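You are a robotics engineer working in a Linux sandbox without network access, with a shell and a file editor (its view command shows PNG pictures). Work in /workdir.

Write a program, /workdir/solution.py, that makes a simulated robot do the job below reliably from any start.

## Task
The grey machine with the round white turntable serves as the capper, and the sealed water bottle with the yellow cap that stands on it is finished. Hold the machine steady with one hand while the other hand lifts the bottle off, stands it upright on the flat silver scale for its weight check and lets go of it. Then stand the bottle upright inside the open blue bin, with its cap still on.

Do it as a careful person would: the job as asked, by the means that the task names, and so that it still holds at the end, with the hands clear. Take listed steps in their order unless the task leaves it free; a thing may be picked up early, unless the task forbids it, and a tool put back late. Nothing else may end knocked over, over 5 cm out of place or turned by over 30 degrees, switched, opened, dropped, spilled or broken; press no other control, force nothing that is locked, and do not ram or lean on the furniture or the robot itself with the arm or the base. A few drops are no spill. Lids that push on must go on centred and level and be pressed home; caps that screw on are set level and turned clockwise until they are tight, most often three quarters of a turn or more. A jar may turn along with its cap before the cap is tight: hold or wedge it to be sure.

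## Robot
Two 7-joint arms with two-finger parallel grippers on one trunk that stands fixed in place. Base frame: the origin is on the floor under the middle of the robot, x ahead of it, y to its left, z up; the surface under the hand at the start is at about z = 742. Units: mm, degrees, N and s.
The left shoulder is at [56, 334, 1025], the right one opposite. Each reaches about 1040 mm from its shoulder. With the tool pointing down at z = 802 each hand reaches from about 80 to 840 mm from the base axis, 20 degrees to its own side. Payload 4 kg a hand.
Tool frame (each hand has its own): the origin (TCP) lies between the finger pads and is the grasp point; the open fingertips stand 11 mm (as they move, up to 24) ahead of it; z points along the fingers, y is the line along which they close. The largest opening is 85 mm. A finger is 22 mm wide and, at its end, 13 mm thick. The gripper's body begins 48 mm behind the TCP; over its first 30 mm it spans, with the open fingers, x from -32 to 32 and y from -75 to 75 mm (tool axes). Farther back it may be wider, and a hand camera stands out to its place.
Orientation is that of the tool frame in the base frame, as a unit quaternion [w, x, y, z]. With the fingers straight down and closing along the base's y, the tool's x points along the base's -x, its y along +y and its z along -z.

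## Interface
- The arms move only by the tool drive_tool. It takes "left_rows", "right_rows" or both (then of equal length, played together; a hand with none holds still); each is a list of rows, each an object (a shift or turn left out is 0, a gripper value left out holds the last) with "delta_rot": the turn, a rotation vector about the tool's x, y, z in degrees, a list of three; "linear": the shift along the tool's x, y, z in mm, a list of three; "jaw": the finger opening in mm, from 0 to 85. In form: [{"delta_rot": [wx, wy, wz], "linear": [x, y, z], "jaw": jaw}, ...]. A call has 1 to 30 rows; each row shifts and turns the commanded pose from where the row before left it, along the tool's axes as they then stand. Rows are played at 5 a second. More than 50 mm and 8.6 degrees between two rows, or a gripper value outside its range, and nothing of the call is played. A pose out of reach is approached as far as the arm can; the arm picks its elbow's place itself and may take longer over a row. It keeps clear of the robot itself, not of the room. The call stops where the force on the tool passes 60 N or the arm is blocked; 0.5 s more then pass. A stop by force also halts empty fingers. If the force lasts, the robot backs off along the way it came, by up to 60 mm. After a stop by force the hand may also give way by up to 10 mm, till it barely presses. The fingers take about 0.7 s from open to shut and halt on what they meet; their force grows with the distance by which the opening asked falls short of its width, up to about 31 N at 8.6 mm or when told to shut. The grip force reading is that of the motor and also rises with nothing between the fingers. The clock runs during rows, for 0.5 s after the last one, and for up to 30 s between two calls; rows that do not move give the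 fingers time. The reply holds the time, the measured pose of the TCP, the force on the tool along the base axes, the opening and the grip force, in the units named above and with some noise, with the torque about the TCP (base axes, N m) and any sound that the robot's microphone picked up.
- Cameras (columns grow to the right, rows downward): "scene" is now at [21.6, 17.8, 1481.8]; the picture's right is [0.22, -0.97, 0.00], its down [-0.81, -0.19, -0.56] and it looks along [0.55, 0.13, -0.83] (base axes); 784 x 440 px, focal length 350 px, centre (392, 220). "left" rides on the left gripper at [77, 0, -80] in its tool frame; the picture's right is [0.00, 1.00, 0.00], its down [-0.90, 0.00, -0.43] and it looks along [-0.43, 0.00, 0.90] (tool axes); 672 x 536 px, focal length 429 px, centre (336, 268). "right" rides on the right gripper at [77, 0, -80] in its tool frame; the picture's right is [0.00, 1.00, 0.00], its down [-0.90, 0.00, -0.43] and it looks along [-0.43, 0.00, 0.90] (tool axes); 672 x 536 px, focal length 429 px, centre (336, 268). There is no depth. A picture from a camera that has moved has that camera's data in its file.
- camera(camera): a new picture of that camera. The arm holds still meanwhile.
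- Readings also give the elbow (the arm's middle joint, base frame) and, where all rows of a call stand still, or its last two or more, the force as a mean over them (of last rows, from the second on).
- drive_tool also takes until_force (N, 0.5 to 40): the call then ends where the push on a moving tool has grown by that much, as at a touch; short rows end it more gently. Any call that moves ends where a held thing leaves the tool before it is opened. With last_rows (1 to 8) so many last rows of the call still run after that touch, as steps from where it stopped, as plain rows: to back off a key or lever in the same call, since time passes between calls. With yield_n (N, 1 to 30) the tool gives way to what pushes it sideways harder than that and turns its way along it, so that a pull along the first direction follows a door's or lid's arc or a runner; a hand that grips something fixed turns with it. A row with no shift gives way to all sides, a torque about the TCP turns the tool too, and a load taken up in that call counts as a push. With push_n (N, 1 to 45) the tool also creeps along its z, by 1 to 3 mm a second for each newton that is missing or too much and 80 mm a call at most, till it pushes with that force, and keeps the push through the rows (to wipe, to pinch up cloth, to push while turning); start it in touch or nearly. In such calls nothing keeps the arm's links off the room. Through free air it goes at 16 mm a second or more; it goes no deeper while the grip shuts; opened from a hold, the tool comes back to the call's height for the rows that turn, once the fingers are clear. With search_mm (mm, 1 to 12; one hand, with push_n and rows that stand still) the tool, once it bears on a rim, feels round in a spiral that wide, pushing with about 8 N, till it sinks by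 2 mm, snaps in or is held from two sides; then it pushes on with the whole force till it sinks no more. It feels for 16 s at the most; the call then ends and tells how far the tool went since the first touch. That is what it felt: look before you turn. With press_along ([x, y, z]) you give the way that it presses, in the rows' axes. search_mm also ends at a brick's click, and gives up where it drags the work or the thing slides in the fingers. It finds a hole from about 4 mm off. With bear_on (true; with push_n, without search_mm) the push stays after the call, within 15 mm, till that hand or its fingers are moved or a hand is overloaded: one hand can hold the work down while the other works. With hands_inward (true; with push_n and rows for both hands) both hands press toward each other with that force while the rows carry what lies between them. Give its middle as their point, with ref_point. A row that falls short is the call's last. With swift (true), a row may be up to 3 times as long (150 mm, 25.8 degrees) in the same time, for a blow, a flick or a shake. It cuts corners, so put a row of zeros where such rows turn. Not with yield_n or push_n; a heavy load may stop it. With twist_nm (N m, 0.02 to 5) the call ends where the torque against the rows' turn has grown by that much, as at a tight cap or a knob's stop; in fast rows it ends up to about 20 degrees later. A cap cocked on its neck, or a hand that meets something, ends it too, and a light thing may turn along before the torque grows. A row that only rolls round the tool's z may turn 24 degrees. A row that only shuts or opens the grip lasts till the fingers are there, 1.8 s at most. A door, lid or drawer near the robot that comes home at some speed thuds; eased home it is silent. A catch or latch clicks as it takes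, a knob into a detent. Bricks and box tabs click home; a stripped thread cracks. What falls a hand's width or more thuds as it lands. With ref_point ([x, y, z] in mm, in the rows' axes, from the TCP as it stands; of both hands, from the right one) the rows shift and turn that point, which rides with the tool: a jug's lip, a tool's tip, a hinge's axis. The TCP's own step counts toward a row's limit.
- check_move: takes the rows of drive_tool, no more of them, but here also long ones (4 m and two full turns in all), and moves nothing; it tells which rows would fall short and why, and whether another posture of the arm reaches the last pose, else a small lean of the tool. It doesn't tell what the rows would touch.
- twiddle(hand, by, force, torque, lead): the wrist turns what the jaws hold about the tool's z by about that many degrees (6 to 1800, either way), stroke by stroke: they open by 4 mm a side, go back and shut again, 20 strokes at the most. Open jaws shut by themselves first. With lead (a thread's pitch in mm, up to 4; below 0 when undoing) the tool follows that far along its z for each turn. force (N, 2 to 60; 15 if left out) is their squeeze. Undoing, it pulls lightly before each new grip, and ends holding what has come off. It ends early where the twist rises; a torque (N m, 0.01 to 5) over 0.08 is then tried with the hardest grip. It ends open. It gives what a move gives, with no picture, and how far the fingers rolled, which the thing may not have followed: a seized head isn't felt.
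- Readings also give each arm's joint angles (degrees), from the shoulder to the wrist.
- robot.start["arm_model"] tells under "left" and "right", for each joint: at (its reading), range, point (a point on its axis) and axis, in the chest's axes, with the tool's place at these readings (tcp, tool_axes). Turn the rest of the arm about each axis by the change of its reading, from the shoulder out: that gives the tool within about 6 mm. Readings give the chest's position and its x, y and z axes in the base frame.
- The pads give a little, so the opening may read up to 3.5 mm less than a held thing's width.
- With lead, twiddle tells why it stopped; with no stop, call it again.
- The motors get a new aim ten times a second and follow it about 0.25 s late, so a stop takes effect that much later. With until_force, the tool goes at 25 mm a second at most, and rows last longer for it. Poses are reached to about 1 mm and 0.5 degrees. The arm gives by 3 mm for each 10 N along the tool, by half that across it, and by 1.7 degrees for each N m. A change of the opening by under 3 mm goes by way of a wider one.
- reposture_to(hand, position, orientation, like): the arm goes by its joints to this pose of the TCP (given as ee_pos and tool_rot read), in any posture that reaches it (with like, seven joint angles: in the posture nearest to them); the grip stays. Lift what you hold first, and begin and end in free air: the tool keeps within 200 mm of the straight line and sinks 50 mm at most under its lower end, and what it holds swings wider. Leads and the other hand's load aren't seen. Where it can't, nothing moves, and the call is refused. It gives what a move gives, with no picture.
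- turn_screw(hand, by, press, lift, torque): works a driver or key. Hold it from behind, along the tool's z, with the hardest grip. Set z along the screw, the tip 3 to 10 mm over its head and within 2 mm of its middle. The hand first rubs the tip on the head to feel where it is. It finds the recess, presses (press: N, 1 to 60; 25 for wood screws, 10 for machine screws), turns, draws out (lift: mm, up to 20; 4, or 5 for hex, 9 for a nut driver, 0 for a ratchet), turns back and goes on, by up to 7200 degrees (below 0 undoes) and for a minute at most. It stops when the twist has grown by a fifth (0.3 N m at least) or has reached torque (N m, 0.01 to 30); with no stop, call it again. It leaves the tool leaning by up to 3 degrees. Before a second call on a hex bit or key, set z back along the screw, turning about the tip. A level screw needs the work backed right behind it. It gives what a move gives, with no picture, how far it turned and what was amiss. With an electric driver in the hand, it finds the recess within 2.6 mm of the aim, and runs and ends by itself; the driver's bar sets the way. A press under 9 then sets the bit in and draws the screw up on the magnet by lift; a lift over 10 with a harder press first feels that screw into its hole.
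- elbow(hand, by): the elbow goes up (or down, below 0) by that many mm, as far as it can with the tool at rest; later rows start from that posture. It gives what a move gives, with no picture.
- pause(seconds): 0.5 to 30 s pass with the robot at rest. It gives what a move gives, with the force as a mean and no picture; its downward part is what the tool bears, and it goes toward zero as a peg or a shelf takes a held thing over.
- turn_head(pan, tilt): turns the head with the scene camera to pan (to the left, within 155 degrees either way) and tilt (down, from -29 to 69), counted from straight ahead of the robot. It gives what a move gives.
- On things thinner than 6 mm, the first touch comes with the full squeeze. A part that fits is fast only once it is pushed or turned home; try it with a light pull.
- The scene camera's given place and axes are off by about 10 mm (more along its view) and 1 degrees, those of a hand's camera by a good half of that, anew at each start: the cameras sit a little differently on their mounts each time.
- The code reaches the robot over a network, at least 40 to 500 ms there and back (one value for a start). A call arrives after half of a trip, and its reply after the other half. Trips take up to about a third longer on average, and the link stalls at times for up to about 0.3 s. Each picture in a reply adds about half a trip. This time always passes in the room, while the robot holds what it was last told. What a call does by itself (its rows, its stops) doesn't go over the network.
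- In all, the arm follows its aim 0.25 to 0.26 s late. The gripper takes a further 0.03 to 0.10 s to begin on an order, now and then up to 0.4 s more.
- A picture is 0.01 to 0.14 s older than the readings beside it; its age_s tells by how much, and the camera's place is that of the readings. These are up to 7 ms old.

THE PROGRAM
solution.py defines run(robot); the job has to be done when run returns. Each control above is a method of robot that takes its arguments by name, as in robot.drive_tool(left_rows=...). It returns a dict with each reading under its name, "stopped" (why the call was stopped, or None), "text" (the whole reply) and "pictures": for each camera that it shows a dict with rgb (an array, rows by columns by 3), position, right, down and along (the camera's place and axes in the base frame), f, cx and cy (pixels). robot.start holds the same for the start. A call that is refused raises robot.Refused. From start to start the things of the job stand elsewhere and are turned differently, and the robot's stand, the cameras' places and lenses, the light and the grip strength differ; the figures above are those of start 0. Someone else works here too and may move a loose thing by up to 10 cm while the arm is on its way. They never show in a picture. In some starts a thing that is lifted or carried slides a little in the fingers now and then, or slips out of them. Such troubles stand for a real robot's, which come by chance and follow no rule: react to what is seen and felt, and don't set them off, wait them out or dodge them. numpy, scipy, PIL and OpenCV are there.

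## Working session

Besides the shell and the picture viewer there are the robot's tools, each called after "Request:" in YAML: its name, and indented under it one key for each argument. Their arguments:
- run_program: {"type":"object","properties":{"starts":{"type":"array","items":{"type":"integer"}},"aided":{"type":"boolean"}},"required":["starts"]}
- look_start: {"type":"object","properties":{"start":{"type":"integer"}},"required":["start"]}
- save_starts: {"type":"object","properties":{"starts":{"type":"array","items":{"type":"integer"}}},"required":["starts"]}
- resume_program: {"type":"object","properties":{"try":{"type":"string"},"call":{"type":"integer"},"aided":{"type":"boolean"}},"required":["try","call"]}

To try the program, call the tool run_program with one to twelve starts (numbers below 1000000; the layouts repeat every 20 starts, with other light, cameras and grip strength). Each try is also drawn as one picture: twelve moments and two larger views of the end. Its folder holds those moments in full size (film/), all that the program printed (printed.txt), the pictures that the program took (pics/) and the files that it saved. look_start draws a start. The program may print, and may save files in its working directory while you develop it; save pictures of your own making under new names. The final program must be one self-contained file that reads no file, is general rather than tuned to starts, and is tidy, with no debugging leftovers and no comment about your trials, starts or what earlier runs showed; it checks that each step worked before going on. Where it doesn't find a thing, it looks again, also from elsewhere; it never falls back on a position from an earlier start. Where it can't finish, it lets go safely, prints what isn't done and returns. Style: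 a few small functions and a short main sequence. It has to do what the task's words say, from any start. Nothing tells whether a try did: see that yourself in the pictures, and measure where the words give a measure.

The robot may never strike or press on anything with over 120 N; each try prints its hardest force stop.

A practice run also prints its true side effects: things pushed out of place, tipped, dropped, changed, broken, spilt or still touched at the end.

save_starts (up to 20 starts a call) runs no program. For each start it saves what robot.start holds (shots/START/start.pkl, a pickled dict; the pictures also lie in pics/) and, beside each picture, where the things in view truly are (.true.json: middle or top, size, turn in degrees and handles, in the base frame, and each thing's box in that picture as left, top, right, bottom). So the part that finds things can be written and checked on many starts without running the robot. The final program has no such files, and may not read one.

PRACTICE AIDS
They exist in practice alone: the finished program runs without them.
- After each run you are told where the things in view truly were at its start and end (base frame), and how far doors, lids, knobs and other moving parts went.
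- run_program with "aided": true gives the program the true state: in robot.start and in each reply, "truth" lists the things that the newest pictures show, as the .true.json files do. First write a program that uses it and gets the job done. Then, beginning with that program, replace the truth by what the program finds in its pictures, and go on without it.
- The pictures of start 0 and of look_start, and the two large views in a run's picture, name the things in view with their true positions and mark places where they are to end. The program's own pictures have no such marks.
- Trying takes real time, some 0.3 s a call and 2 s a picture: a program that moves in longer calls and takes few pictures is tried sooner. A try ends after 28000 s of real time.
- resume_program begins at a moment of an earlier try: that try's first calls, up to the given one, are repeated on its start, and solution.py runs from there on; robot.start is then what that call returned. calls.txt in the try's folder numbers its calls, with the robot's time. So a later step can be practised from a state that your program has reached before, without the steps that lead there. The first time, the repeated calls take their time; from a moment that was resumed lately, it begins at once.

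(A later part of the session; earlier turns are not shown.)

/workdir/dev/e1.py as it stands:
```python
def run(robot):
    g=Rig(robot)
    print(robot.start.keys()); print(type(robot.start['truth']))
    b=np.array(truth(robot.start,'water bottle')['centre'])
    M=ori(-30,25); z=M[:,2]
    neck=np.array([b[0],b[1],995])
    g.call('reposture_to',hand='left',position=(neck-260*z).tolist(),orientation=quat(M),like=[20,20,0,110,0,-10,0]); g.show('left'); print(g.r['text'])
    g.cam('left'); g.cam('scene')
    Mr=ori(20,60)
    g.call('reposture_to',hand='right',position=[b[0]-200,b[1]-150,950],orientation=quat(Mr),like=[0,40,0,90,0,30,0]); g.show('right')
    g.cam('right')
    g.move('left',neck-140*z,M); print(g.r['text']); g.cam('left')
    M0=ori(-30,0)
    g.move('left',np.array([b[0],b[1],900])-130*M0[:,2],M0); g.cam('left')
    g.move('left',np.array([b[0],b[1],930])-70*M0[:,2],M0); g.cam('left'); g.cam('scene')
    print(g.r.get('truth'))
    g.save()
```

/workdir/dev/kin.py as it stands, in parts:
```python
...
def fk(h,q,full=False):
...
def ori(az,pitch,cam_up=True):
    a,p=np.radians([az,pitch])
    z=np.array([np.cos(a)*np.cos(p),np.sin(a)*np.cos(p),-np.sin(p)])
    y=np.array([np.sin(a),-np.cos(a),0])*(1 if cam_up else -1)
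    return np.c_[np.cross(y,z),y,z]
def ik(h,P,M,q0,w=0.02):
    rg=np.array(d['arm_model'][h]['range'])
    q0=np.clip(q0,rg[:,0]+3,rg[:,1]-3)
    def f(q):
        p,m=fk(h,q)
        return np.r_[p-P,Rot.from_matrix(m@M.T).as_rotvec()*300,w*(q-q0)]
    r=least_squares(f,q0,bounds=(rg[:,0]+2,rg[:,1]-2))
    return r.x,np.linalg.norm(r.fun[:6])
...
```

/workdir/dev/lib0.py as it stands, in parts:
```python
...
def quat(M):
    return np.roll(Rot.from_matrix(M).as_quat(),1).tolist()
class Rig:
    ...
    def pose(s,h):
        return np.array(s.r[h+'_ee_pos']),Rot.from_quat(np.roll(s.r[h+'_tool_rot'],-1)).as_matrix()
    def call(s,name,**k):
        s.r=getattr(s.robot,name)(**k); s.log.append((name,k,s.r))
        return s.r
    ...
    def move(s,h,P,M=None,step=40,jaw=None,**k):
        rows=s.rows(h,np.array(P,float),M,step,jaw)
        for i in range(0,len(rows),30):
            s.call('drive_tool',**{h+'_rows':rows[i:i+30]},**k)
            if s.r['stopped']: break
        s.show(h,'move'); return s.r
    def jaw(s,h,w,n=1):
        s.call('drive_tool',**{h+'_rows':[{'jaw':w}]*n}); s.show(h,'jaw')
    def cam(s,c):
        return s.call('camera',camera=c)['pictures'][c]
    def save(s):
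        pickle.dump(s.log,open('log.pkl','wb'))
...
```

```bash
cd /workdir; sed -i 's/s.r=getattr(s.robot,name)(\*\*k); s.log.append((name,k,s.r))/r=getattr(s.robot,name)(**k); s.r={**s.r,**r}; s.log.append((name,k,s.r))/' dev/lib0.py
sed -i "s/; print(g.r\['text'\])//g; /robot.start.keys/d; /print(g.r.get('truth'))/d" dev/e1.py
cat dev/lib0.py dev/e1.py > solution.py; ls runs/002_start0 runs/002_start0/pics; cat runs/002_start0/calls.txt
```

```text
runs/002_start0:
calls.txt
film
film.png
pics
printed.txt
solution.py

runs/002_start0/pics:
000_left.json
000_left.png
000_right.json
000_right.png
000_scene.json
000_scene.png
003_left.json
003_left.png
004_scene.json
004_scene.png
007_right.json
007_right.png
1 8.0 s reposture_to
2 8.2 s camera
3 8.5 s camera
4 17.2 s reposture_to
5 17.4 s camera
```

Request:
run_program:
  starts: [0]
  aided: true

```text
start 0: the program ran to its end; ended at 23 s after 12 calls; force stops 0; side effects: none; picture: runs/003_start0/film.png
truly, at the start (base frame, mm): turntable scanner middle [823.0, -100.0, 874.0], turned 180.0 degrees; water bottle middle [810.0, -100.0, 906.0], turned 180.0 degrees; bench scale pan top [603.0, 130.0, 758.0], turned -90.0 degrees; parts bin top [320.0, 415.0, 744.0], turned 64.0 degrees; nut bin middle [320.0, 415.0, 802.0], turned 64.0 degrees; lead sleeve middle [495.0, -617.0, 745.0], turned -177.0 degrees; red lead middle [534.0, -620.0, 745.0]; data lead middle [486.0, -519.0, 744.0]; data lead plug middle [556.0, -655.0, 745.0], turned -179.0 degrees; pad of test slips middle [565.0, 360.0, 744.0], turned -88.0 degrees; power lead plug middle [572.0, -632.0, 745.0], turned 157.0 degrees; power lead middle [507.0, -480.0, 745.0]; gauge plunger middle [825.0, 275.0, 1063.0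], slid to -0.0 (shut 0.0, open 85.0); bench scale middle [585.0, 130.0, 749.0], turned -90.0 degrees; bench scale tare button middle [499.0, 75.0, 759.0], slid to -0.0 (shut 0.0, open 2.0); batch slip middle [570.0, 510.0, 740.0]
truly, at the end (base frame, mm): turntable scanner middle [823.0, -100.0, 874.0], turned 180.0 degrees; water bottle middle [810.0, -100.0, 906.0], turned 180.0 degrees; lid middle [810.0, -100.0, 1009.0], turned 180.0 degrees; scanner platter middle [810.0, -100.0, 796.0], turned to -0.0 degrees (shut 0.0, open 360.0); scanner run key middle [697.0, -14.0, 791.0], slid to -0.0 (shut 0.0, open 2.0); lens flap middle [919.0, -100.0, 945.0], turned to 0.0 degrees (shut 0.0, open 120.0); barrel plug middle [583.0, -343.0, 745.0], turned -138.0 degrees; flat plug middle [528.0, -325.0, 745.0], turned -124.0 degrees; bench sponge middle [550.0, -70.0, 756.0]; turntable scanner cord middle [910.0, 75.0, 752.0]; turntable scanner plug middle [964.0, 105.0, 825.0], turned -90.0 degrees; bench scale middle [585.0, 130.0, 749.0], turned -90.0 degrees; power lead middle [507.0, -480.0, 745.0]; bench scale tare button middle [499.0, 75.0, 759.0], slid to -0.0 (shut 0.0, open 2.0); data lead middle [486.0, -519.0, 744.0]; force gauge middle [845.0, 275.0, 871.0], turned 180.0 degrees
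truly, parts that move: gauge plunger slides from 0 (shut) to 85 (open) mm: -0 at the start, -0 to -0 on the way, -0 at the end; bench scale tare button slides from 0 (shut) to 2 (open) mm: -0 at the start, -0 to -0 on the way, -0 at the end; scanner run key slides from 0 (shut) to 2 (open) mm: -0 at the start, -0 to -0 on the way, -0 at the end; lens flap turns from 0 (shut) to 120 (open) degrees: 0 at the start, 0 to 0 on the way, 0 at the end; scanner platter turns from 0 (shut) to 360 (open) degrees: -0 at the start, -0 to -0 on the way, -0 at the end; gauge zero key slides from 0 (shut) to 2 (open) mm: -0 at the start, -0 to -0 on the way, -0 at the end
 left t 8.0 [605.9, 17.7, 1105.8] F [0.5, -1.1, -0.3] T [0.03, 0.01, 0.06] open 85.1 0.1 q [22.8, 14.6, -8.2, 114.5, -6.1, -14.3, 7.5] stop None []
 right t 17.1 [610.4, -249.7, 949.6] F [1.0, -0.9, -0.4] T [0.03, -0.01, -0.02] open 85.4 0.1 q [-8.7, 23.6, -16.9, 105.8, -1.5, 22.4, 15.8] stop None []
move left t 18.6 [700.3, -36.8, 1054.6] F [-0.5, -0.2, 0.2] T [0.0, 0.06, 0.07] open 85.1 0.1 q [27.0, 31.0, -3.9, 98.7, -4.8, -14.5, 6.3] stop None []
move left t 21.0 [695.8, -35.4, 901.1] F [-0.4, 0.3, -0.1] T [-0.01, -0.01, 0.0] open 85.1 0.1 q [25.7, 63.8, -5.5, 107.7, 2.0, -81.0, 4.7] stop None []
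move left t 22.4 [750.8, -64.1, 929.2] F [-0.4, 0.3, 1.0] T [0.01, 0.05, 0.02] open 85.1 0.1 q [25.7, 62.5, -5.6, 96.4, 1.9, -68.8, 4.4] stop None []
```

```bash
cd /workdir; ls runs/003_start0 runs/003_start0/pics; cat > dev/mont.py <<'E'
import sys
from PIL import Image, ImageDraw
out=sys.argv[1]; cols=int(sys.argv[2]); sc=float(sys.argv[3]); fs=sys.argv[4:]
ims=[Image.open(f).convert('RGB') for f in fs]
ims=[i.resize((int(i.width*sc),int(i.height*sc)),Image.LANCZOS) for i in ims]
w=max(i.width for i in ims); h=max(i.height for i in ims)
M=Image.new('RGB',(w*cols,h*((len(ims)+cols-1)//cols)))
for k,(i,f) in enumerate(zip(ims,fs)):
    ImageDraw.Draw(i).text((3,3),f[-32:],fill='red'); M.paste(i,((k%cols)*w,(k//cols)*h))
M.save(out)
E
python3 dev/mont.py dev/a.png 2 1 $(ls runs/003_start0/pics/*.png | grep -v 000_)
```

```text
runs/003_start0:
calls.txt
film
film.png
log.pkl
pics
printed.txt
solution.py

runs/003_start0/pics:
000_left.json
000_left.png
000_right.json
000_right.png
000_scene.json
000_scene.png
003_left.json
003_left.png
004_scene.json
004_scene.png
007_right.json
007_right.png
009_left.json
009_left.png
011_left.json
011_left.png
014_left.json
014_left.png
015_scene.json
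015_scene.png
```

View /workdir/dev/a.png

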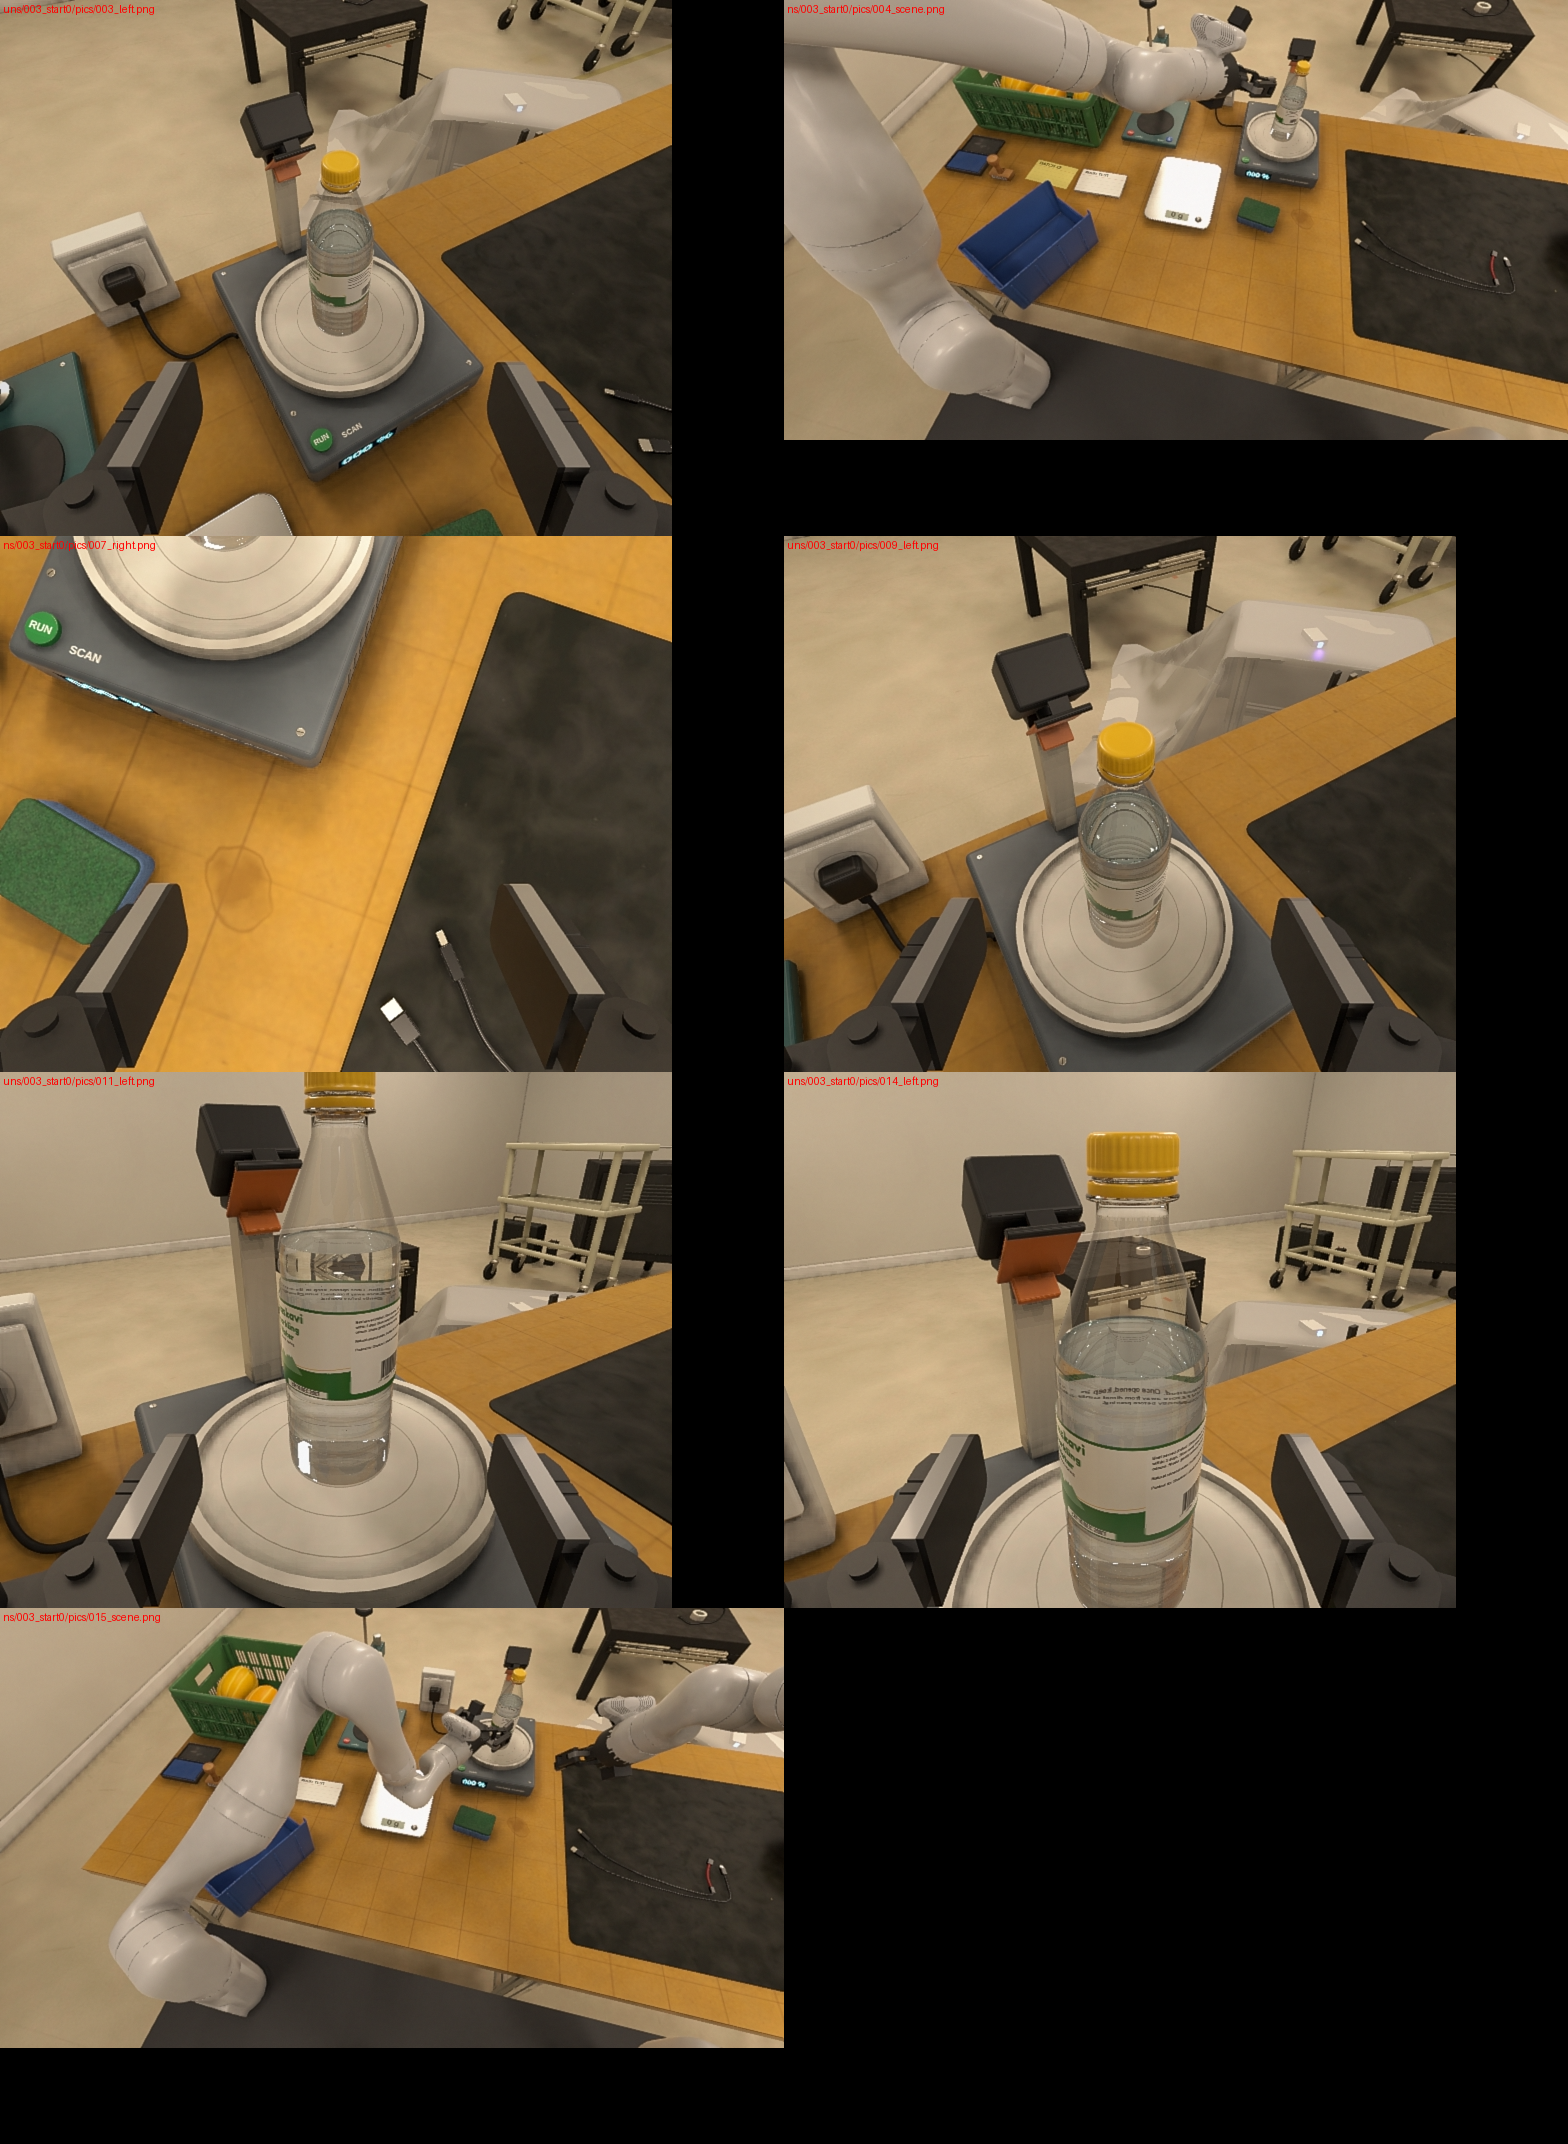

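```bash
cd /workdir; cat > dev/k2.py <<'E'
import sys; sys.path.insert(0,'dev')
from kin import *
np.set_printoptions(precision=0,suppress=True,linewidth=150)
for q0 in ([0,40,0,90,0,40,90.],[0,40,0,90,0,40,-90.]):
  for b in [(705,-180),(755,-280),(755,-180)]:
    for az,p in ((60,70),(90,75),(45,70)):
        q,e=ik('right',np.array([*b,812]),ori(az,p,False),np.array(q0))
        print(b,az,p,q,round(e,1),fk('right',q,1)[2][3])
q,e=ik('right',np.array([480,-480,1080]),ori(60,70,False),np.array([0,20,0,90,0,60,90.]));print(q,e)
q,e=ik('right',np.array([480,-480,1080]),ori(60,70,False),np.array([0,20,0,90,0,60,-90.]));print(q,e)
q,e=ik('left',np.array([480,380,1150]),ori(-30,75),np.array([0,20,0,90,0,60,0.]));print(q,e)
E
python3 dev/k2.py
```

```text
(705, -180) 60 70 [-25.  84. -92.  84.  92.  72. 173.] 53.6 [ 435. -515. 1073.]
(705, -180) 90 75 [ 22.  64.  43.  56. 126. -77. 108.] 0.0 [ 413. -194. 1208.]
(705, -180) 45 70 [-23.  80. -85.  75.  81.  68. 173.] 0.2 [ 435. -502. 1107.]
(755, -280) 60 70 [ 13.  64.  43.  58. 119. -70.  92.] 0.0 [ 431. -253. 1208.]
(755, -280) 90 75 [ 10.  73.  54.  37. 115. -89. 109.] 0.0 [ 458. -265. 1146.]
(755, -280) 45 70 [-30.  85. -92.  76.  92.  72. 173.] 45.3 [ 416. -551. 1070.]
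(755, -180) 60 70 [-22.  82. -88.  78.  92.  67. 173.] 76.3 [ 441. -497. 1087.]
(755, -180) 90 75 [ 18.  73.  55.  35. 114. -88. 101.] 0.0 [ 446. -210. 1142.]
(755, -180) 45 70 [-19.  86. -94.  68.  92.  75. 173.] 22.0 [ 451. -481. 1062.]
(705, -180) 60 70 [   3.   53.   -4.   71.  -18.   45. -114.] 0.0 [ 395. -316. 1279.]
(705, -180) 90 75 [  3.  60.  -8.  55.  -9.  64. -93.] 0.0 [ 423. -316. 1238.]
(705, -180) 45 70 [   8.   50.    1.   77.  -21.   39. -127.] 0.0 [ 382. -289. 1293.]
(755, -280) 60 70 [  -6.   59.   -5.   57.  -17.   56. -108.] 0.0 [ 419. -372. 1240.]
(755, -280) 90 75 [ -4.  68.  -7.  35.  -9.  77. -86.] 0.0 [ 449. -365. 1182.]
(755, -280) 45 70 [  -3.   56.   -0.   64.  -19.   48. -121.] 0.0 [ 408. -351. 1260.]
(755, -180) 60 70 [   4.   59.   -4.   56.  -16.   54. -117.] 0.0 [ 422. -313. 1239.]
(755, -180) 90 75 [  4.  69.  -7.  34.  -9.  76. -94.] 0.0 [ 451. -308. 1178.]
(755, -180) 45 70 [   8.   56.    2.   63.  -19.   46. -130.] 0.0 [ 408. -289. 1257.]
[ -59.   78. -142.   99.   68.  115.  173.] 91.58824254425106
[-28.  18.   8.  82. -23.  83. -81.] 0.0055072412319210375
[-12.   6.   3.  82. -11.  81.  46.] 0.007878002431731873
```

```bash
cd /workdir; cat > dev/e2.py <<'E'
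def run(robot):
    g=Rig(robot); T={}
    def see(c):
        g.cam(c)
        for t in g.r['truth']: T[t['name']]=t
    def pos(n): t=T[n]; return np.array(t.get('centre',t.get('top')))
    def state(tag):
        see('left'); see('scene')
        p,m=g.pose('left'); t=T['water bottle']
        print(tag,'t',g.r['t'],'b',t['centre'],'tilt',t['tilt'],'rel',np.array(t['centre'])-p,'open',g.r['left_opening'],'F',g.r['left_force'],'RF',g.r['right_force'][2],'bin',pos('nut bin')[:2],'sc',pos('bench scale pan')[:2],'m',pos('turntable scanner')[:2])
    def quiet(h,tag=''):
        if g.r['stopped'] or 'ound' in g.r['text']: print('   STOP',h,g.r['stopped'],g.r[h+'_ee_pos'],g.r[h+'_force'],[l for l in g.r['text'].split('\n') if 'ound' in l])
    g.show=quiet
    for t in robot.start['truth']: T[t['name']]=t
    Mr=ori(60,70,False); M=ori(-30,25); z=M[:,2]; up=np.array([0,0,1.])
    g.call('reposture_to',hand='right',position=[480,-480,1080],orientation=quat(Mr),like=[-28,18,8,82,-23,83,-81])
    b=pos('water bottle'); neck=np.array([b[0],b[1],1003])
    g.call('reposture_to',hand='left',position=(neck-260*z).tolist(),orientation=quat(M),like=[20,20,0,110,0,-10,0])
    state('survey')
    c=pos('turntable scanner')+[-118,-80,0]; c[2]=790
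    g.move('right',c-Mr[:,2]*24+up*120+[0,-30,0],Mr,jaw=0); see('right')
    g.move('right',c-Mr[:,2]*24+up*25,Mr)
    g.move('right',c-Mr[:,2]*24-up*15,Mr,until_force=4,step=4)
    try:
        g.call('drive_tool',right_rows=[{}]*5,push_n=10,bear_on=True,press_along=(Mr.T@-up).tolist())
    except robot.Refused as e:
        print(e); g.call('drive_tool',right_rows=[{}]*5,push_n=10,bear_on=True)
    print('hold',g.r['right_ee_pos'],g.r['right_force'],g.r['stopped']); see('right')
    g.move('left',neck-140*z,M); state('near')
    b=pos('water bottle'); neck=np.array([b[0],b[1],1003])
    g.move('left',neck-70*z,M); state('near2')
    b=pos('water bottle'); neck=np.array([b[0],b[1],1003])
    g.move('left',neck-4*z,M,step=15); state('at')
    g.jaw('left',0); state('grip')
    g.move('left',neck-4*z+up*25,M,step=10); state('lift')
    s=pos('bench scale pan'); P=np.array([s[0],s[1],1028])-4*z
    g.move('left',(P+neck-4*z+up*25)/2,M,step=25); state('mid')
    g.move('left',P,M,step=25); state('over')
    s=pos('bench scale pan'); P=np.array([s[0],s[1],758+204])-4*z
    g.move('left',P+up*15,M,step=20); state('low')
    g.move('left',P-up*15,M,step=3,until_force=3); state('down')
    g.jaw('left',85); p,_=g.pose('left')
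    g.move('left',p-100*z,M); state('free')
    p,_=g.pose('right'); g.move('right',p+up*120,Mr); g.move('right',[480,-480,1080],Mr)
    M=ori(-30,75); z=M[:,2]
    k=pos('nut bin'); 
    g.move('left',[k[0]+70,k[1],1150],M); state('binlook')
    b=pos('water bottle'); top=np.array([b[0],b[1],b[2]+106-12])
    g.move('left',top-z*130,M); state('above')
    b=pos('water bottle'); top=np.array([b[0],b[1],b[2]+106-12])
    g.move('left',top-z*60,M); state('above2')
    g.move('left',top,M,step=15); g.jaw('left',0); state('grip2')
    g.move('left',top+up*25,M,step=10); state('lift2')
    g.move('left',top+up*130,M,step=25); state('high')
    k=pos('nut bin'); P=np.array([k[0],k[1],top[2]+130])
    g.move('left',P,M,step=25); state('overbin')
    k=pos('nut bin'); P=np.array([k[0],k[1],top[2]+130]); g.move('left',P,M,step=25)
    P[2]=top[2]-14
    g.move('left',P+up*15,M,step=20); state('low2')
    g.move('left',P-up*20,M,step=3,until_force=3); state('down2')
    g.jaw('left',85); p,_=g.pose('left')
    g.move('left',p-130*z,M); state('end')
    g.save()
E
cat dev/lib0.py dev/e2.py > solution.py
```

```text
(no output)
```

Request:
run_program:
  starts: [1]
  aided: true

```text
start 1: the program ran to its end; ended at 78 s after 76 calls; force stops 0; side effects: none; picture: runs/004_start1/film.png
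truly, at the start (base frame, mm): turntable scanner middle [873.0, -200.0, 874.0], turned 180.0 degrees; water bottle middle [860.0, -200.0, 906.0], turned 180.0 degrees; bench scale pan top [653.0, 30.0, 758.0], turned -90.0 degrees; parts bin top [349.0, 79.0, 744.0], turned 94.0 degrees; nut bin middle [349.0, 79.0, 802.0], turned 94.0 degrees; bench scale tare button middle [549.0, -25.0, 759.0], slid to -0.0 (shut 0.0, open 2.0); bench sponge middle [600.0, -170.0, 756.0]; bench scale middle [635.0, 30.0, 749.0], turned -90.0 degrees; pad of test slips middle [615.0, 260.0, 744.0], turned -88.0 degrees; flat plug middle [578.0, -425.0, 745.0], turned -124.0 degrees
truly, at the end (base frame, mm): turntable scanner middle [873.0, -200.0, 874.0], turned 180.0 degrees; water bottle middle [351.0, 76.0, 850.0], turned 179.0 degrees; bench scale pan top [653.0, 30.0, 758.0], turned -90.0 degrees; lid middle [351.0, 76.0, 954.0], turned 179.0 degrees; nut bin middle [349.0, 79.0, 802.0], turned 94.0 degrees; flat plug middle [578.0, -425.0, 745.0], turned -124.0 degrees; power lead middle [557.0, -580.0, 745.0]; data lead middle [535.0, -619.0, 744.0]; barrel plug middle [633.0, -443.0, 745.0], turned -138.0 degrees; bench scale tare button middle [549.0, -25.0, 759.0], slid to -0.0 (shut 0.0, open 2.0); red lead middle [584.0, -720.0, 745.0]
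truly, parts that move: bench scale tare button slides from 0 (shut) to 2 (open) mm: -0 at the start, -0 to -0 on the way, -0 at the end; scanner run key slides from 0 (shut) to 2 (open) mm: -0 at the start, -0 to -0 on the way, -0 at the end; lens flap turns from 0 (shut) to 120 (open) degrees: 0 at the start, 0 to 0.3 on the way, 0.3 at the end; scanner platter turns from 0 (shut) to 360 (open) degrees: -0 at the start, -0 to 0.1 on the way, 0.1 at the end; gauge plunger slides from 0 (shut) to 85 (open) mm: -0 at the start, -0 to -0 on the way, -0 at the end; gauge zero key slides from 0 (shut) to 2 (open) mm: -0 at the start, -0 to -0 on the way, -0 at the end; gauge power key slides from 0 (shut) to 2 (open) mm: -0 at the start, -0 to -0 on the way, -0 at the end
.5] open 30.7 F [0.9, 0.3, -3.4] RF 9.6 bin [349.  79.] sc [653.  30.] m [ 873. -200.]
low t 41.5 b [650.0, 29.0, 880.0] tilt 1 rel [ -0.2  -1.9 -99.9] open 30.7 F [-0.1, -0.3, -4.9] RF 9.5 bin [349.  79.] sc [653.  30.] m [ 873. -200.]
   STOP left stopped in row 8 (left hand): the force on the tool changed by as much as was asked; the commanded pose now lies on the row's line, as far along as the tool got [650.2, 33.3, 964.6] [-0.6, -0.3, -0.7] []
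down t 44.0 b [650.0, 31.0, 865.0] tilt 1 rel [ -0.2  -2.3 -99.6] open 30.7 F [-0.6, -0.3, -0.7] RF 10.1 bin [349.  79.] sc [653.  30.] m [ 873. -200.]
free t 46.6 b [649.0, 30.0, 864.0] tilt 0 rel [  76.4  -44.8 -142.3] open 85.1 F [0.3, 0.5, 0.5] RF 10.0 bin [349.  79.] sc [653.  30.] m [ 873. -200.]
binlook t 54.3 b [649.0, 30.0, 864.0] tilt 0 rel [ 230.9  -50.5 -286.7] open 85.1 F [0.2, 0.0, -0.4] RF 0.5 bin [349.  79.] sc [653.  30.] m [ 873. -200.]
above t 57.1 b [649.0, 30.0, 864.0] tilt 0 rel [  27.5  -17.3 -219.2] open 85.1 F [-0.6, -0.5, -0.1] RF 0.7 bin [349.  79.] sc [653.  30.] m [ 873. -200.]
above2 t 58.4 b [649.0, 30.0, 864.0] tilt 0 rel [  13.1   -7.  -150.6] open 85.1 F [0.3, 0.0, 0.8] RF -0.6 bin [349.  79.] sc [653.  30.] m [ 873. -200.]
grip2 t 61.6 b [649.0, 29.0, 865.0] tilt 0 rel [  2.3  -0.9 -94.1] open 30.7 F [-0.3, 0.8, 2.8] RF -0.1 bin [349.  79.] sc [653.  30.] m [ 873. -200.]
lift2 t 63.2 b [652.0, 29.0, 888.0] tilt 0 rel [  2.3  -0.8 -94.1] open 30.6 F [-0.1, -0.2, -4.7] RF -0.2 bin [349.  79.] sc [653.  30.] m [ 873. -200.]
high t 65.0 b [651.0, 29.0, 994.0] tilt 0 rel [  2.8  -0.6 -94.5] open 30.6 F [-0.3, -0.2, -5.2] RF -0.6 bin [349.  79.] sc [653.  30.] m [ 873. -200.]
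overbin t 68.7 b [350.0, 79.0, 994.0] tilt 0 rel [  1.7  -0.6 -95. ] open 30.6 F [-0.1, -0.6, -5.2] RF -1.0 bin [349.  79.] sc [653.  30.] m [ 873. -200.]
low2 t 71.7 b [352.0, 79.0, 865.0] tilt 0 rel [  2.1  -1.7 -94.7] open 30.6 F [0.5, 0.2, -4.7] RF 0.4 bin [349.  79.] sc [653.  30.] m [ 873. -200.]
   STOP left stopped in row 6 (left hand): the force on the tool changed by as much as was asked; the commanded pose now lies on the row's line, as far along as the tool got [349.3, 77.8, 945.3] [0.5, 0.2, -4.0] []
down2 t 73.8 b [352.0, 76.0, 851.0] tilt 0 rel [  2.7  -1.8 -94.3] open 30.6 F [0.5, 0.2, -4.0] RF 0.0 bin [349.  79.] sc [653.  30.] m [ 873. -200.]
end t 77.6 b [351.0, 76.0, 850.0] tilt 0 rel [  35.7  -17.2 -220.9] open 84.6 F [-0.6, 0.7, -1.1] RF -0.2 bin [349.  79.] sc [653.  30.] m [ 873. -200.]
```

```bash
cd /workdir; head -12 runs/004_start1/printed.txt | cut -c1-220; ls runs/004_start1/pics/*.png | wc -l; du -sh runs/004_start1; df -h . | tail -1; python3 dev/mont.py dev/a.png 5 0.47 $(ls runs/004_start1/pics/*_left.png runs/004_start1/pics/*_right.png | grep -v 000_)
```

```text
survey t 18.4 b [860.0, -200.0, 906.0] tilt 0 rel [ 204.5 -117.4 -206.8] open 85.1 F [-0.1, 0.6, -0.1] RF 1.2 bin [349.  79.] sc [653.  30.] m [ 873. -200.]
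   STOP right stopped in row 7 (right hand): the force on the tool changed by as much as was asked; the commanded pose now lies on the row's line, as far along as the tool got [751.7, -287.0, 816.1] [-0.5, 0.2, -0.2] []
hold [751.6, -287.0, 816.0] [-2.7, -0.7, 10.0] None
near t 27.7 b [860.0, -200.0, 906.0] tilt 0 rel [ 111.2  -61.8 -154.1] open 85.1 F [-0.8, 0.1, -0.9] RF 9.9 bin [349.  79.] sc [653.  30.] m [ 873. -200.]
near2 t 28.9 b [860.0, -200.0, 906.0] tilt 0 rel [  55.   -33.9 -128.5] open 85.1 F [-0.2, -0.5, -0.3] RF 10.4 bin [349.  79.] sc [653.  30.] m [ 873. -200.]
at t 30.8 b [860.0, -200.0, 906.0] tilt 0 rel [  0.7  -2.  -98.7] open 85.1 F [0.1, -0.6, 0.7] RF 8.8 bin [349.  79.] sc [653.  30.] m [ 873. -200.]
grip t 33.2 b [860.0, -200.0, 906.0] tilt 1 rel [  0.5  -1.9 -99.6] open 30.7 F [0.0, -1.0, 2.5] RF 10.3 bin [349.  79.] sc [653.  30.] m [ 873. -200.]
lift t 34.6 b [855.0, -198.0, 908.0] tilt 1 rel [ -1.2  -0.4 -99.8] open 30.7 F [0.2, 0.0, -4.2] RF 9.9 bin [349.  79.] sc [653.  30.] m [ 873. -200.]
mid t 37.7 b [757.0, -87.0, 945.0] tilt 1 rel [   2.1   -2.6 -100. ] open 30.7 F [0.9, 0.1, -3.9] RF 9.8 bin [349.  79.] sc [653.  30.] m [ 873. -200.]
over t 39.9 b [647.0, 30.0, 931.0] tilt 1 rel [  -0.3   -1.  -100.5] open 30.7 F [0.9, 0.3, -3.4] RF 9.6 bin [349.  79.] sc [653.  30.] m [ 873. -200.]
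low t 41.5 b [650.0, 29.0, 880.0] tilt 1 rel [ -0.2  -1.9 -99.9] open 30.7 F [-0.1, -0.3, -4.9] RF 9.5 bin [349.  79.] sc [653.  30.] m [ 873. -200.]
   STOP left stopped in row 8 (left hand): the force on the tool changed by as much as was asked; the commanded pose now lies on the row's line, as far along as the tool got [650.2, 33.3, 964.6] [-0.6, -0.3, -0.7] []
47
71M	runs/004_start1
/dev/vda        252G  1.6G   80G   2% /
```

View /workdir/runs/004_start1/film.png

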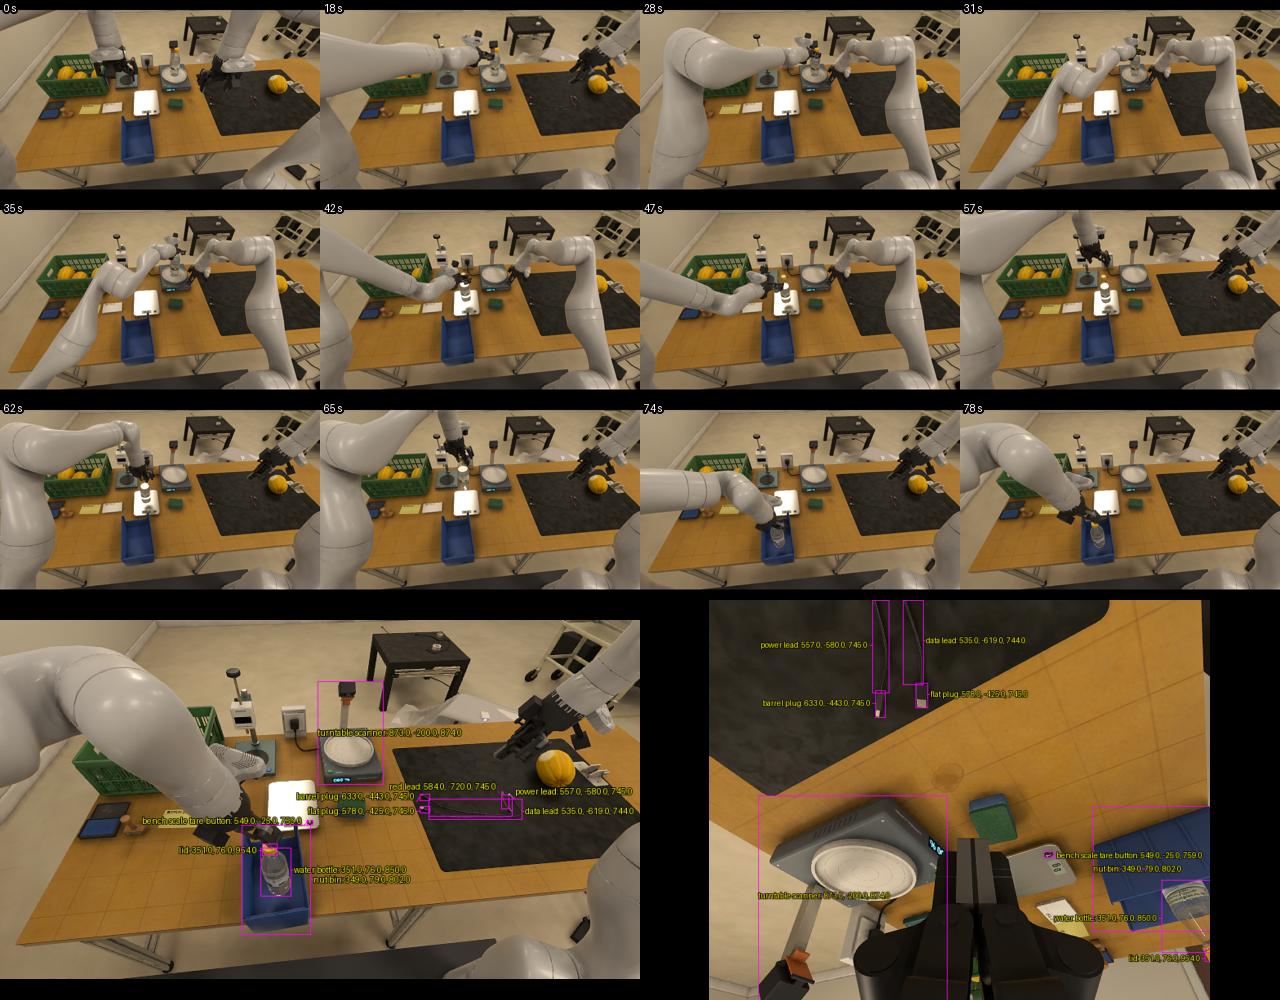

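View /workdir/dev/a.png

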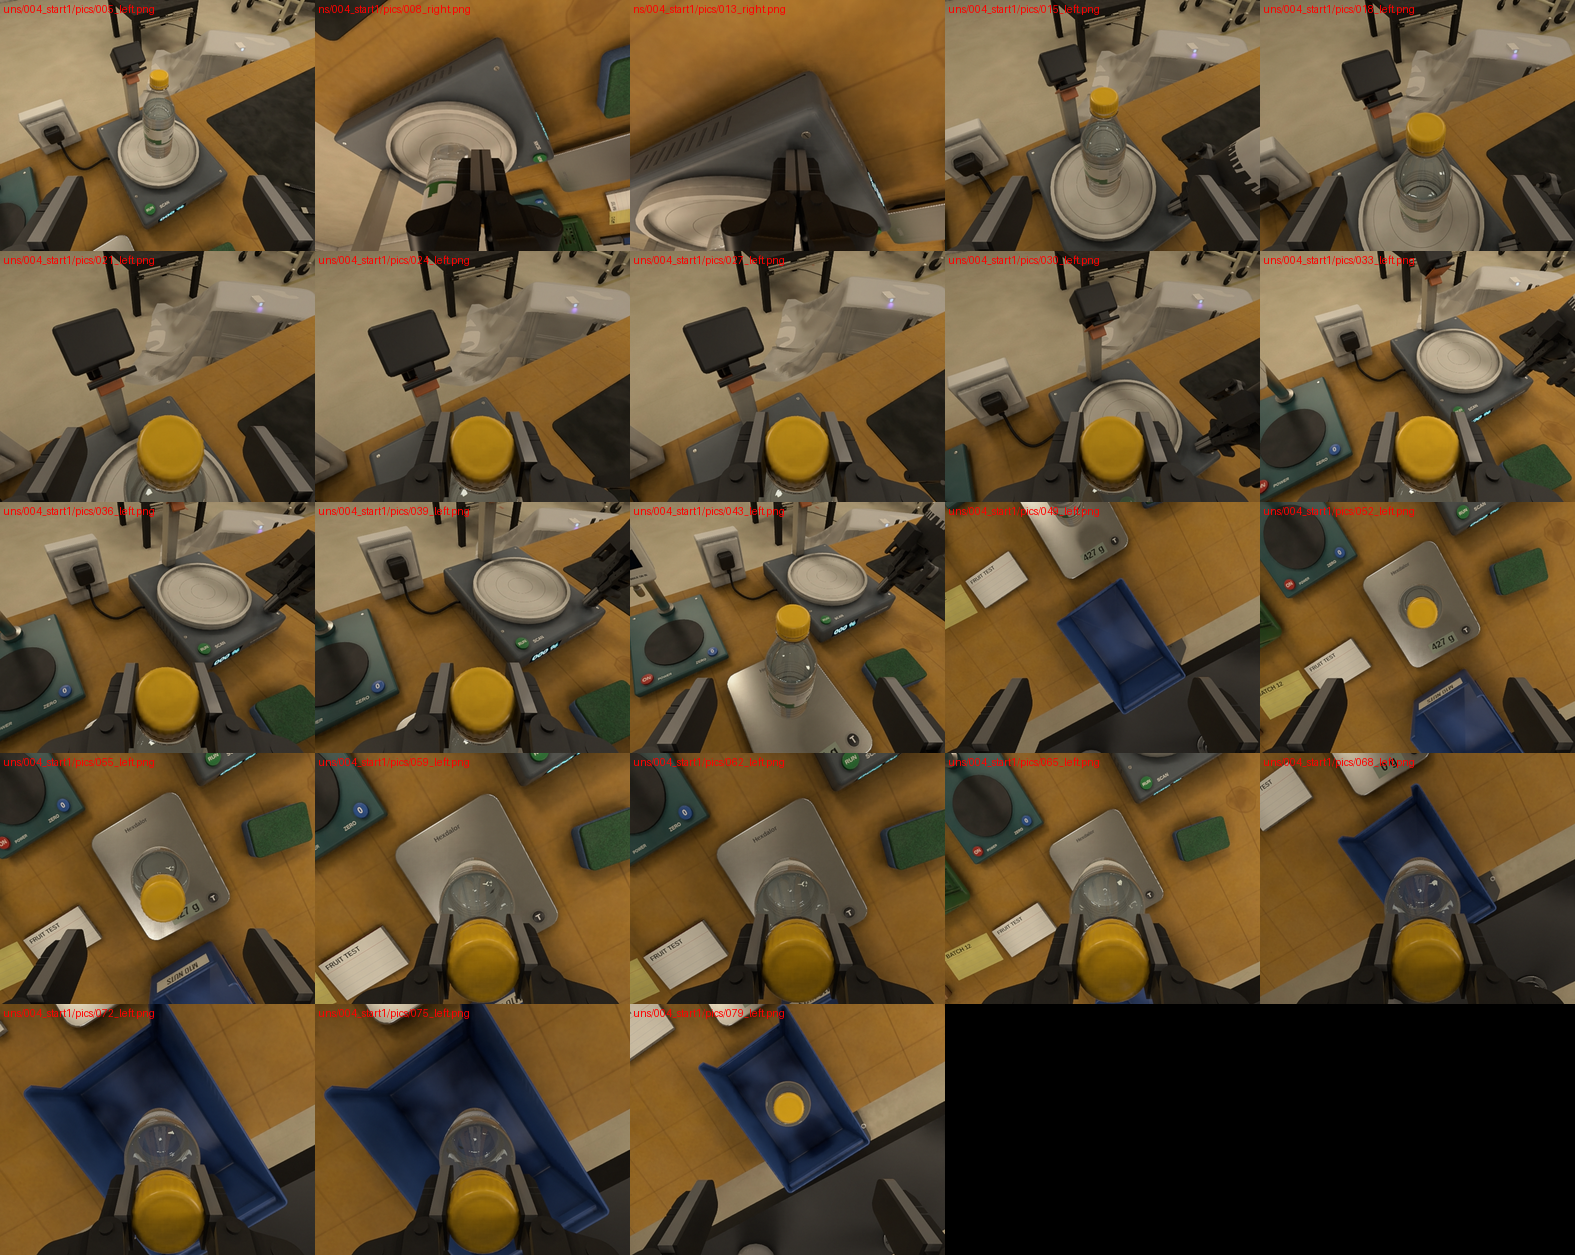

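```bash
cd /workdir; python3 - <<'E'
import pickle
L=pickle.load(open('runs/004_start1/log.pkl','rb'))
for i,(n,k,r) in enumerate(L):
    if n=='camera': continue
    h='left' if ('left_rows' in k or k.get('hand')=='left') else 'right'
    extra=[l for l in r['text'].split('\n') if not l.startswith(('left_','right_','chest','head','t:'))]
    if i<45: print(i,n,h,len(k.get(h+'_rows',[])),r['t'],r[h+'_ee_pos'],r[h+'_joint angles'],[e[:200] for e in extra])
E
```

```text
0 reposture_to right 0 11.3 [479.9, -480.1, 1079.6] [-26.4, 17.8, 10.0, 82.4, -23.1, 82.7, -80.5] []
1 reposture_to left 0 18.4 [655.5, -82.6, 1112.8] [45.6, 24.8, 11.5, 96.8, -23.4, -6.5, 16.7] []
4 drive_tool right 9 21.1 [752.1, -316.2, 934.8] [-4.2, 52.8, 7.9, 47.1, -25.8, 74.5, -105.7] ["right joints allow a turn about the tool's z of: [80.0, -310.0]"]
6 drive_tool right 3 22.4 [749.7, -287.4, 837.5] [-2.5, 56.5, 4.9, 57.8, -26.1, 59.5, -102.9] ["right joints allow a turn about the tool's z of: [80.0, -320.0]"]
7 drive_tool right 10 24.4 [751.7, -287.0, 816.1] [-2.5, 58.3, 4.8, 58.1, -26.5, 57.7, -102.2] ["right joints allow a turn about the tool's z of: [80.0, -320.0]", "stopped in row 7 (right hand): the force on the tool changed by as much as was asked; the commanded pose now lies on the row's line, as far along as the tool got"]
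8 drive_tool right 5 26.0 [751.6, -287.0, 816.0] [-2.6, 58.1, 4.7, 58.5, -26.6, 57.1, -101.8] ["right joints allow a turn about the tool's z of: [80.0, -320.0]"]
10 drive_tool left 4 27.7 [748.8, -138.2, 1060.1] [41.4, 41.3, 9.3, 77.6, -22.6, -3.5, 15.2] ["left joints allow a turn about the tool's z of: [350.0, -340.0]"]
13 drive_tool left 2 28.9 [805.0, -166.1, 1034.5] [40.5, 51.1, 11.7, 62.4, -23.4, 2.8, 13.8] ["left joints allow a turn about the tool's z of: [250.0, -240.0]"]
16 drive_tool left 5 30.8 [859.3, -198.0, 1004.7] [40.2, 63.2, 17.6, 42.5, -24.7, 11.1, 9.4] ["left joints allow a turn about the tool's z of: [220.0, -210.0]"]
19 drive_tool left 1 33.2 [859.5, -198.1, 1005.6] [40.1, 63.1, 17.2, 42.6, -24.7, 10.9, 9.6] ["left joints allow a turn about the tool's z of: [220.0, -210.0]"]
22 drive_tool left 3 34.6 [856.2, -197.6, 1007.8] [40.7, 62.7, 18.7, 42.1, -24.4, 13.3, 8.4] ["left joints allow a turn about the tool's z of: [220.0, -210.0]"]
25 drive_tool left 7 37.7 [754.9, -84.4, 1045.0] [27.6, 39.8, -5.6, 84.9, -15.7, -11.0, 17.8] ["left joints allow a turn about the tool's z of: [350.0, -350.0]"]
28 drive_tool left 7 39.9 [647.3, 31.0, 1031.5] [9.5, 27.2, -20.2, 114.7, -3.5, -25.4, 12.3] ["left joints allow a turn about the tool's z of: [350.0, -350.0]"]
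31 drive_tool left 3 41.5 [650.2, 30.9, 979.9] [10.3, 33.9, -19.3, 117.0, -2.3, -34.2, 12.9] ["left joints allow a turn about the tool's z of: [350.0, -350.0]"]
34 drive_tool left 11 44.0 [650.2, 33.3, 964.6] [10.2, 35.9, -19.2, 117.8, -1.5, -36.9, 12.9] ["left joints allow a turn about the tool's z of: [350.0, -350.0]", "stopped in row 8 (left hand): the force on the tool changed by as much as was asked; the commanded pose now lies on the row's line, as far along as the tool got"]
37 drive_tool left 1 45.4 [650.6, 33.4, 964.5] [10.6, 35.8, -18.7, 117.7, -1.9, -36.7, 13.4] ["left joints allow a turn about the tool's z of: [350.0, -350.0]"]
38 drive_tool left 3 46.6 [572.6, 74.8, 1006.3] [6.1, 22.8, -21.6, 131.4, -0.5, -37.3, 9.0] ["left joints allow a turn about the tool's z of: [290.0, -310.0]"]
41 drive_tool right 3 48.0 [750.4, -283.6, 929.0] [-1.3, 52.0, 7.1, 49.6, -24.6, 71.7, -108.4] ["right joints allow a turn about the tool's z of: [70.0, -310.0]"]
42 drive_tool right 10 51.4 [483.5, -484.9, 1077.1] [-26.4, 19.1, 10.7, 81.2, -23.5, 83.5, -80.2] ["right joints allow a turn about the tool's z of: [100.0, -330.0]"]
43 drive_tool left 7 54.3 [418.1, 80.5, 1150.7] [28.6, 6.0, -8.1, 83.0, 2.6, 76.1, -6.6] ["left joints allow a turn about the tool's z of: [180.0, -170.0]"]
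```

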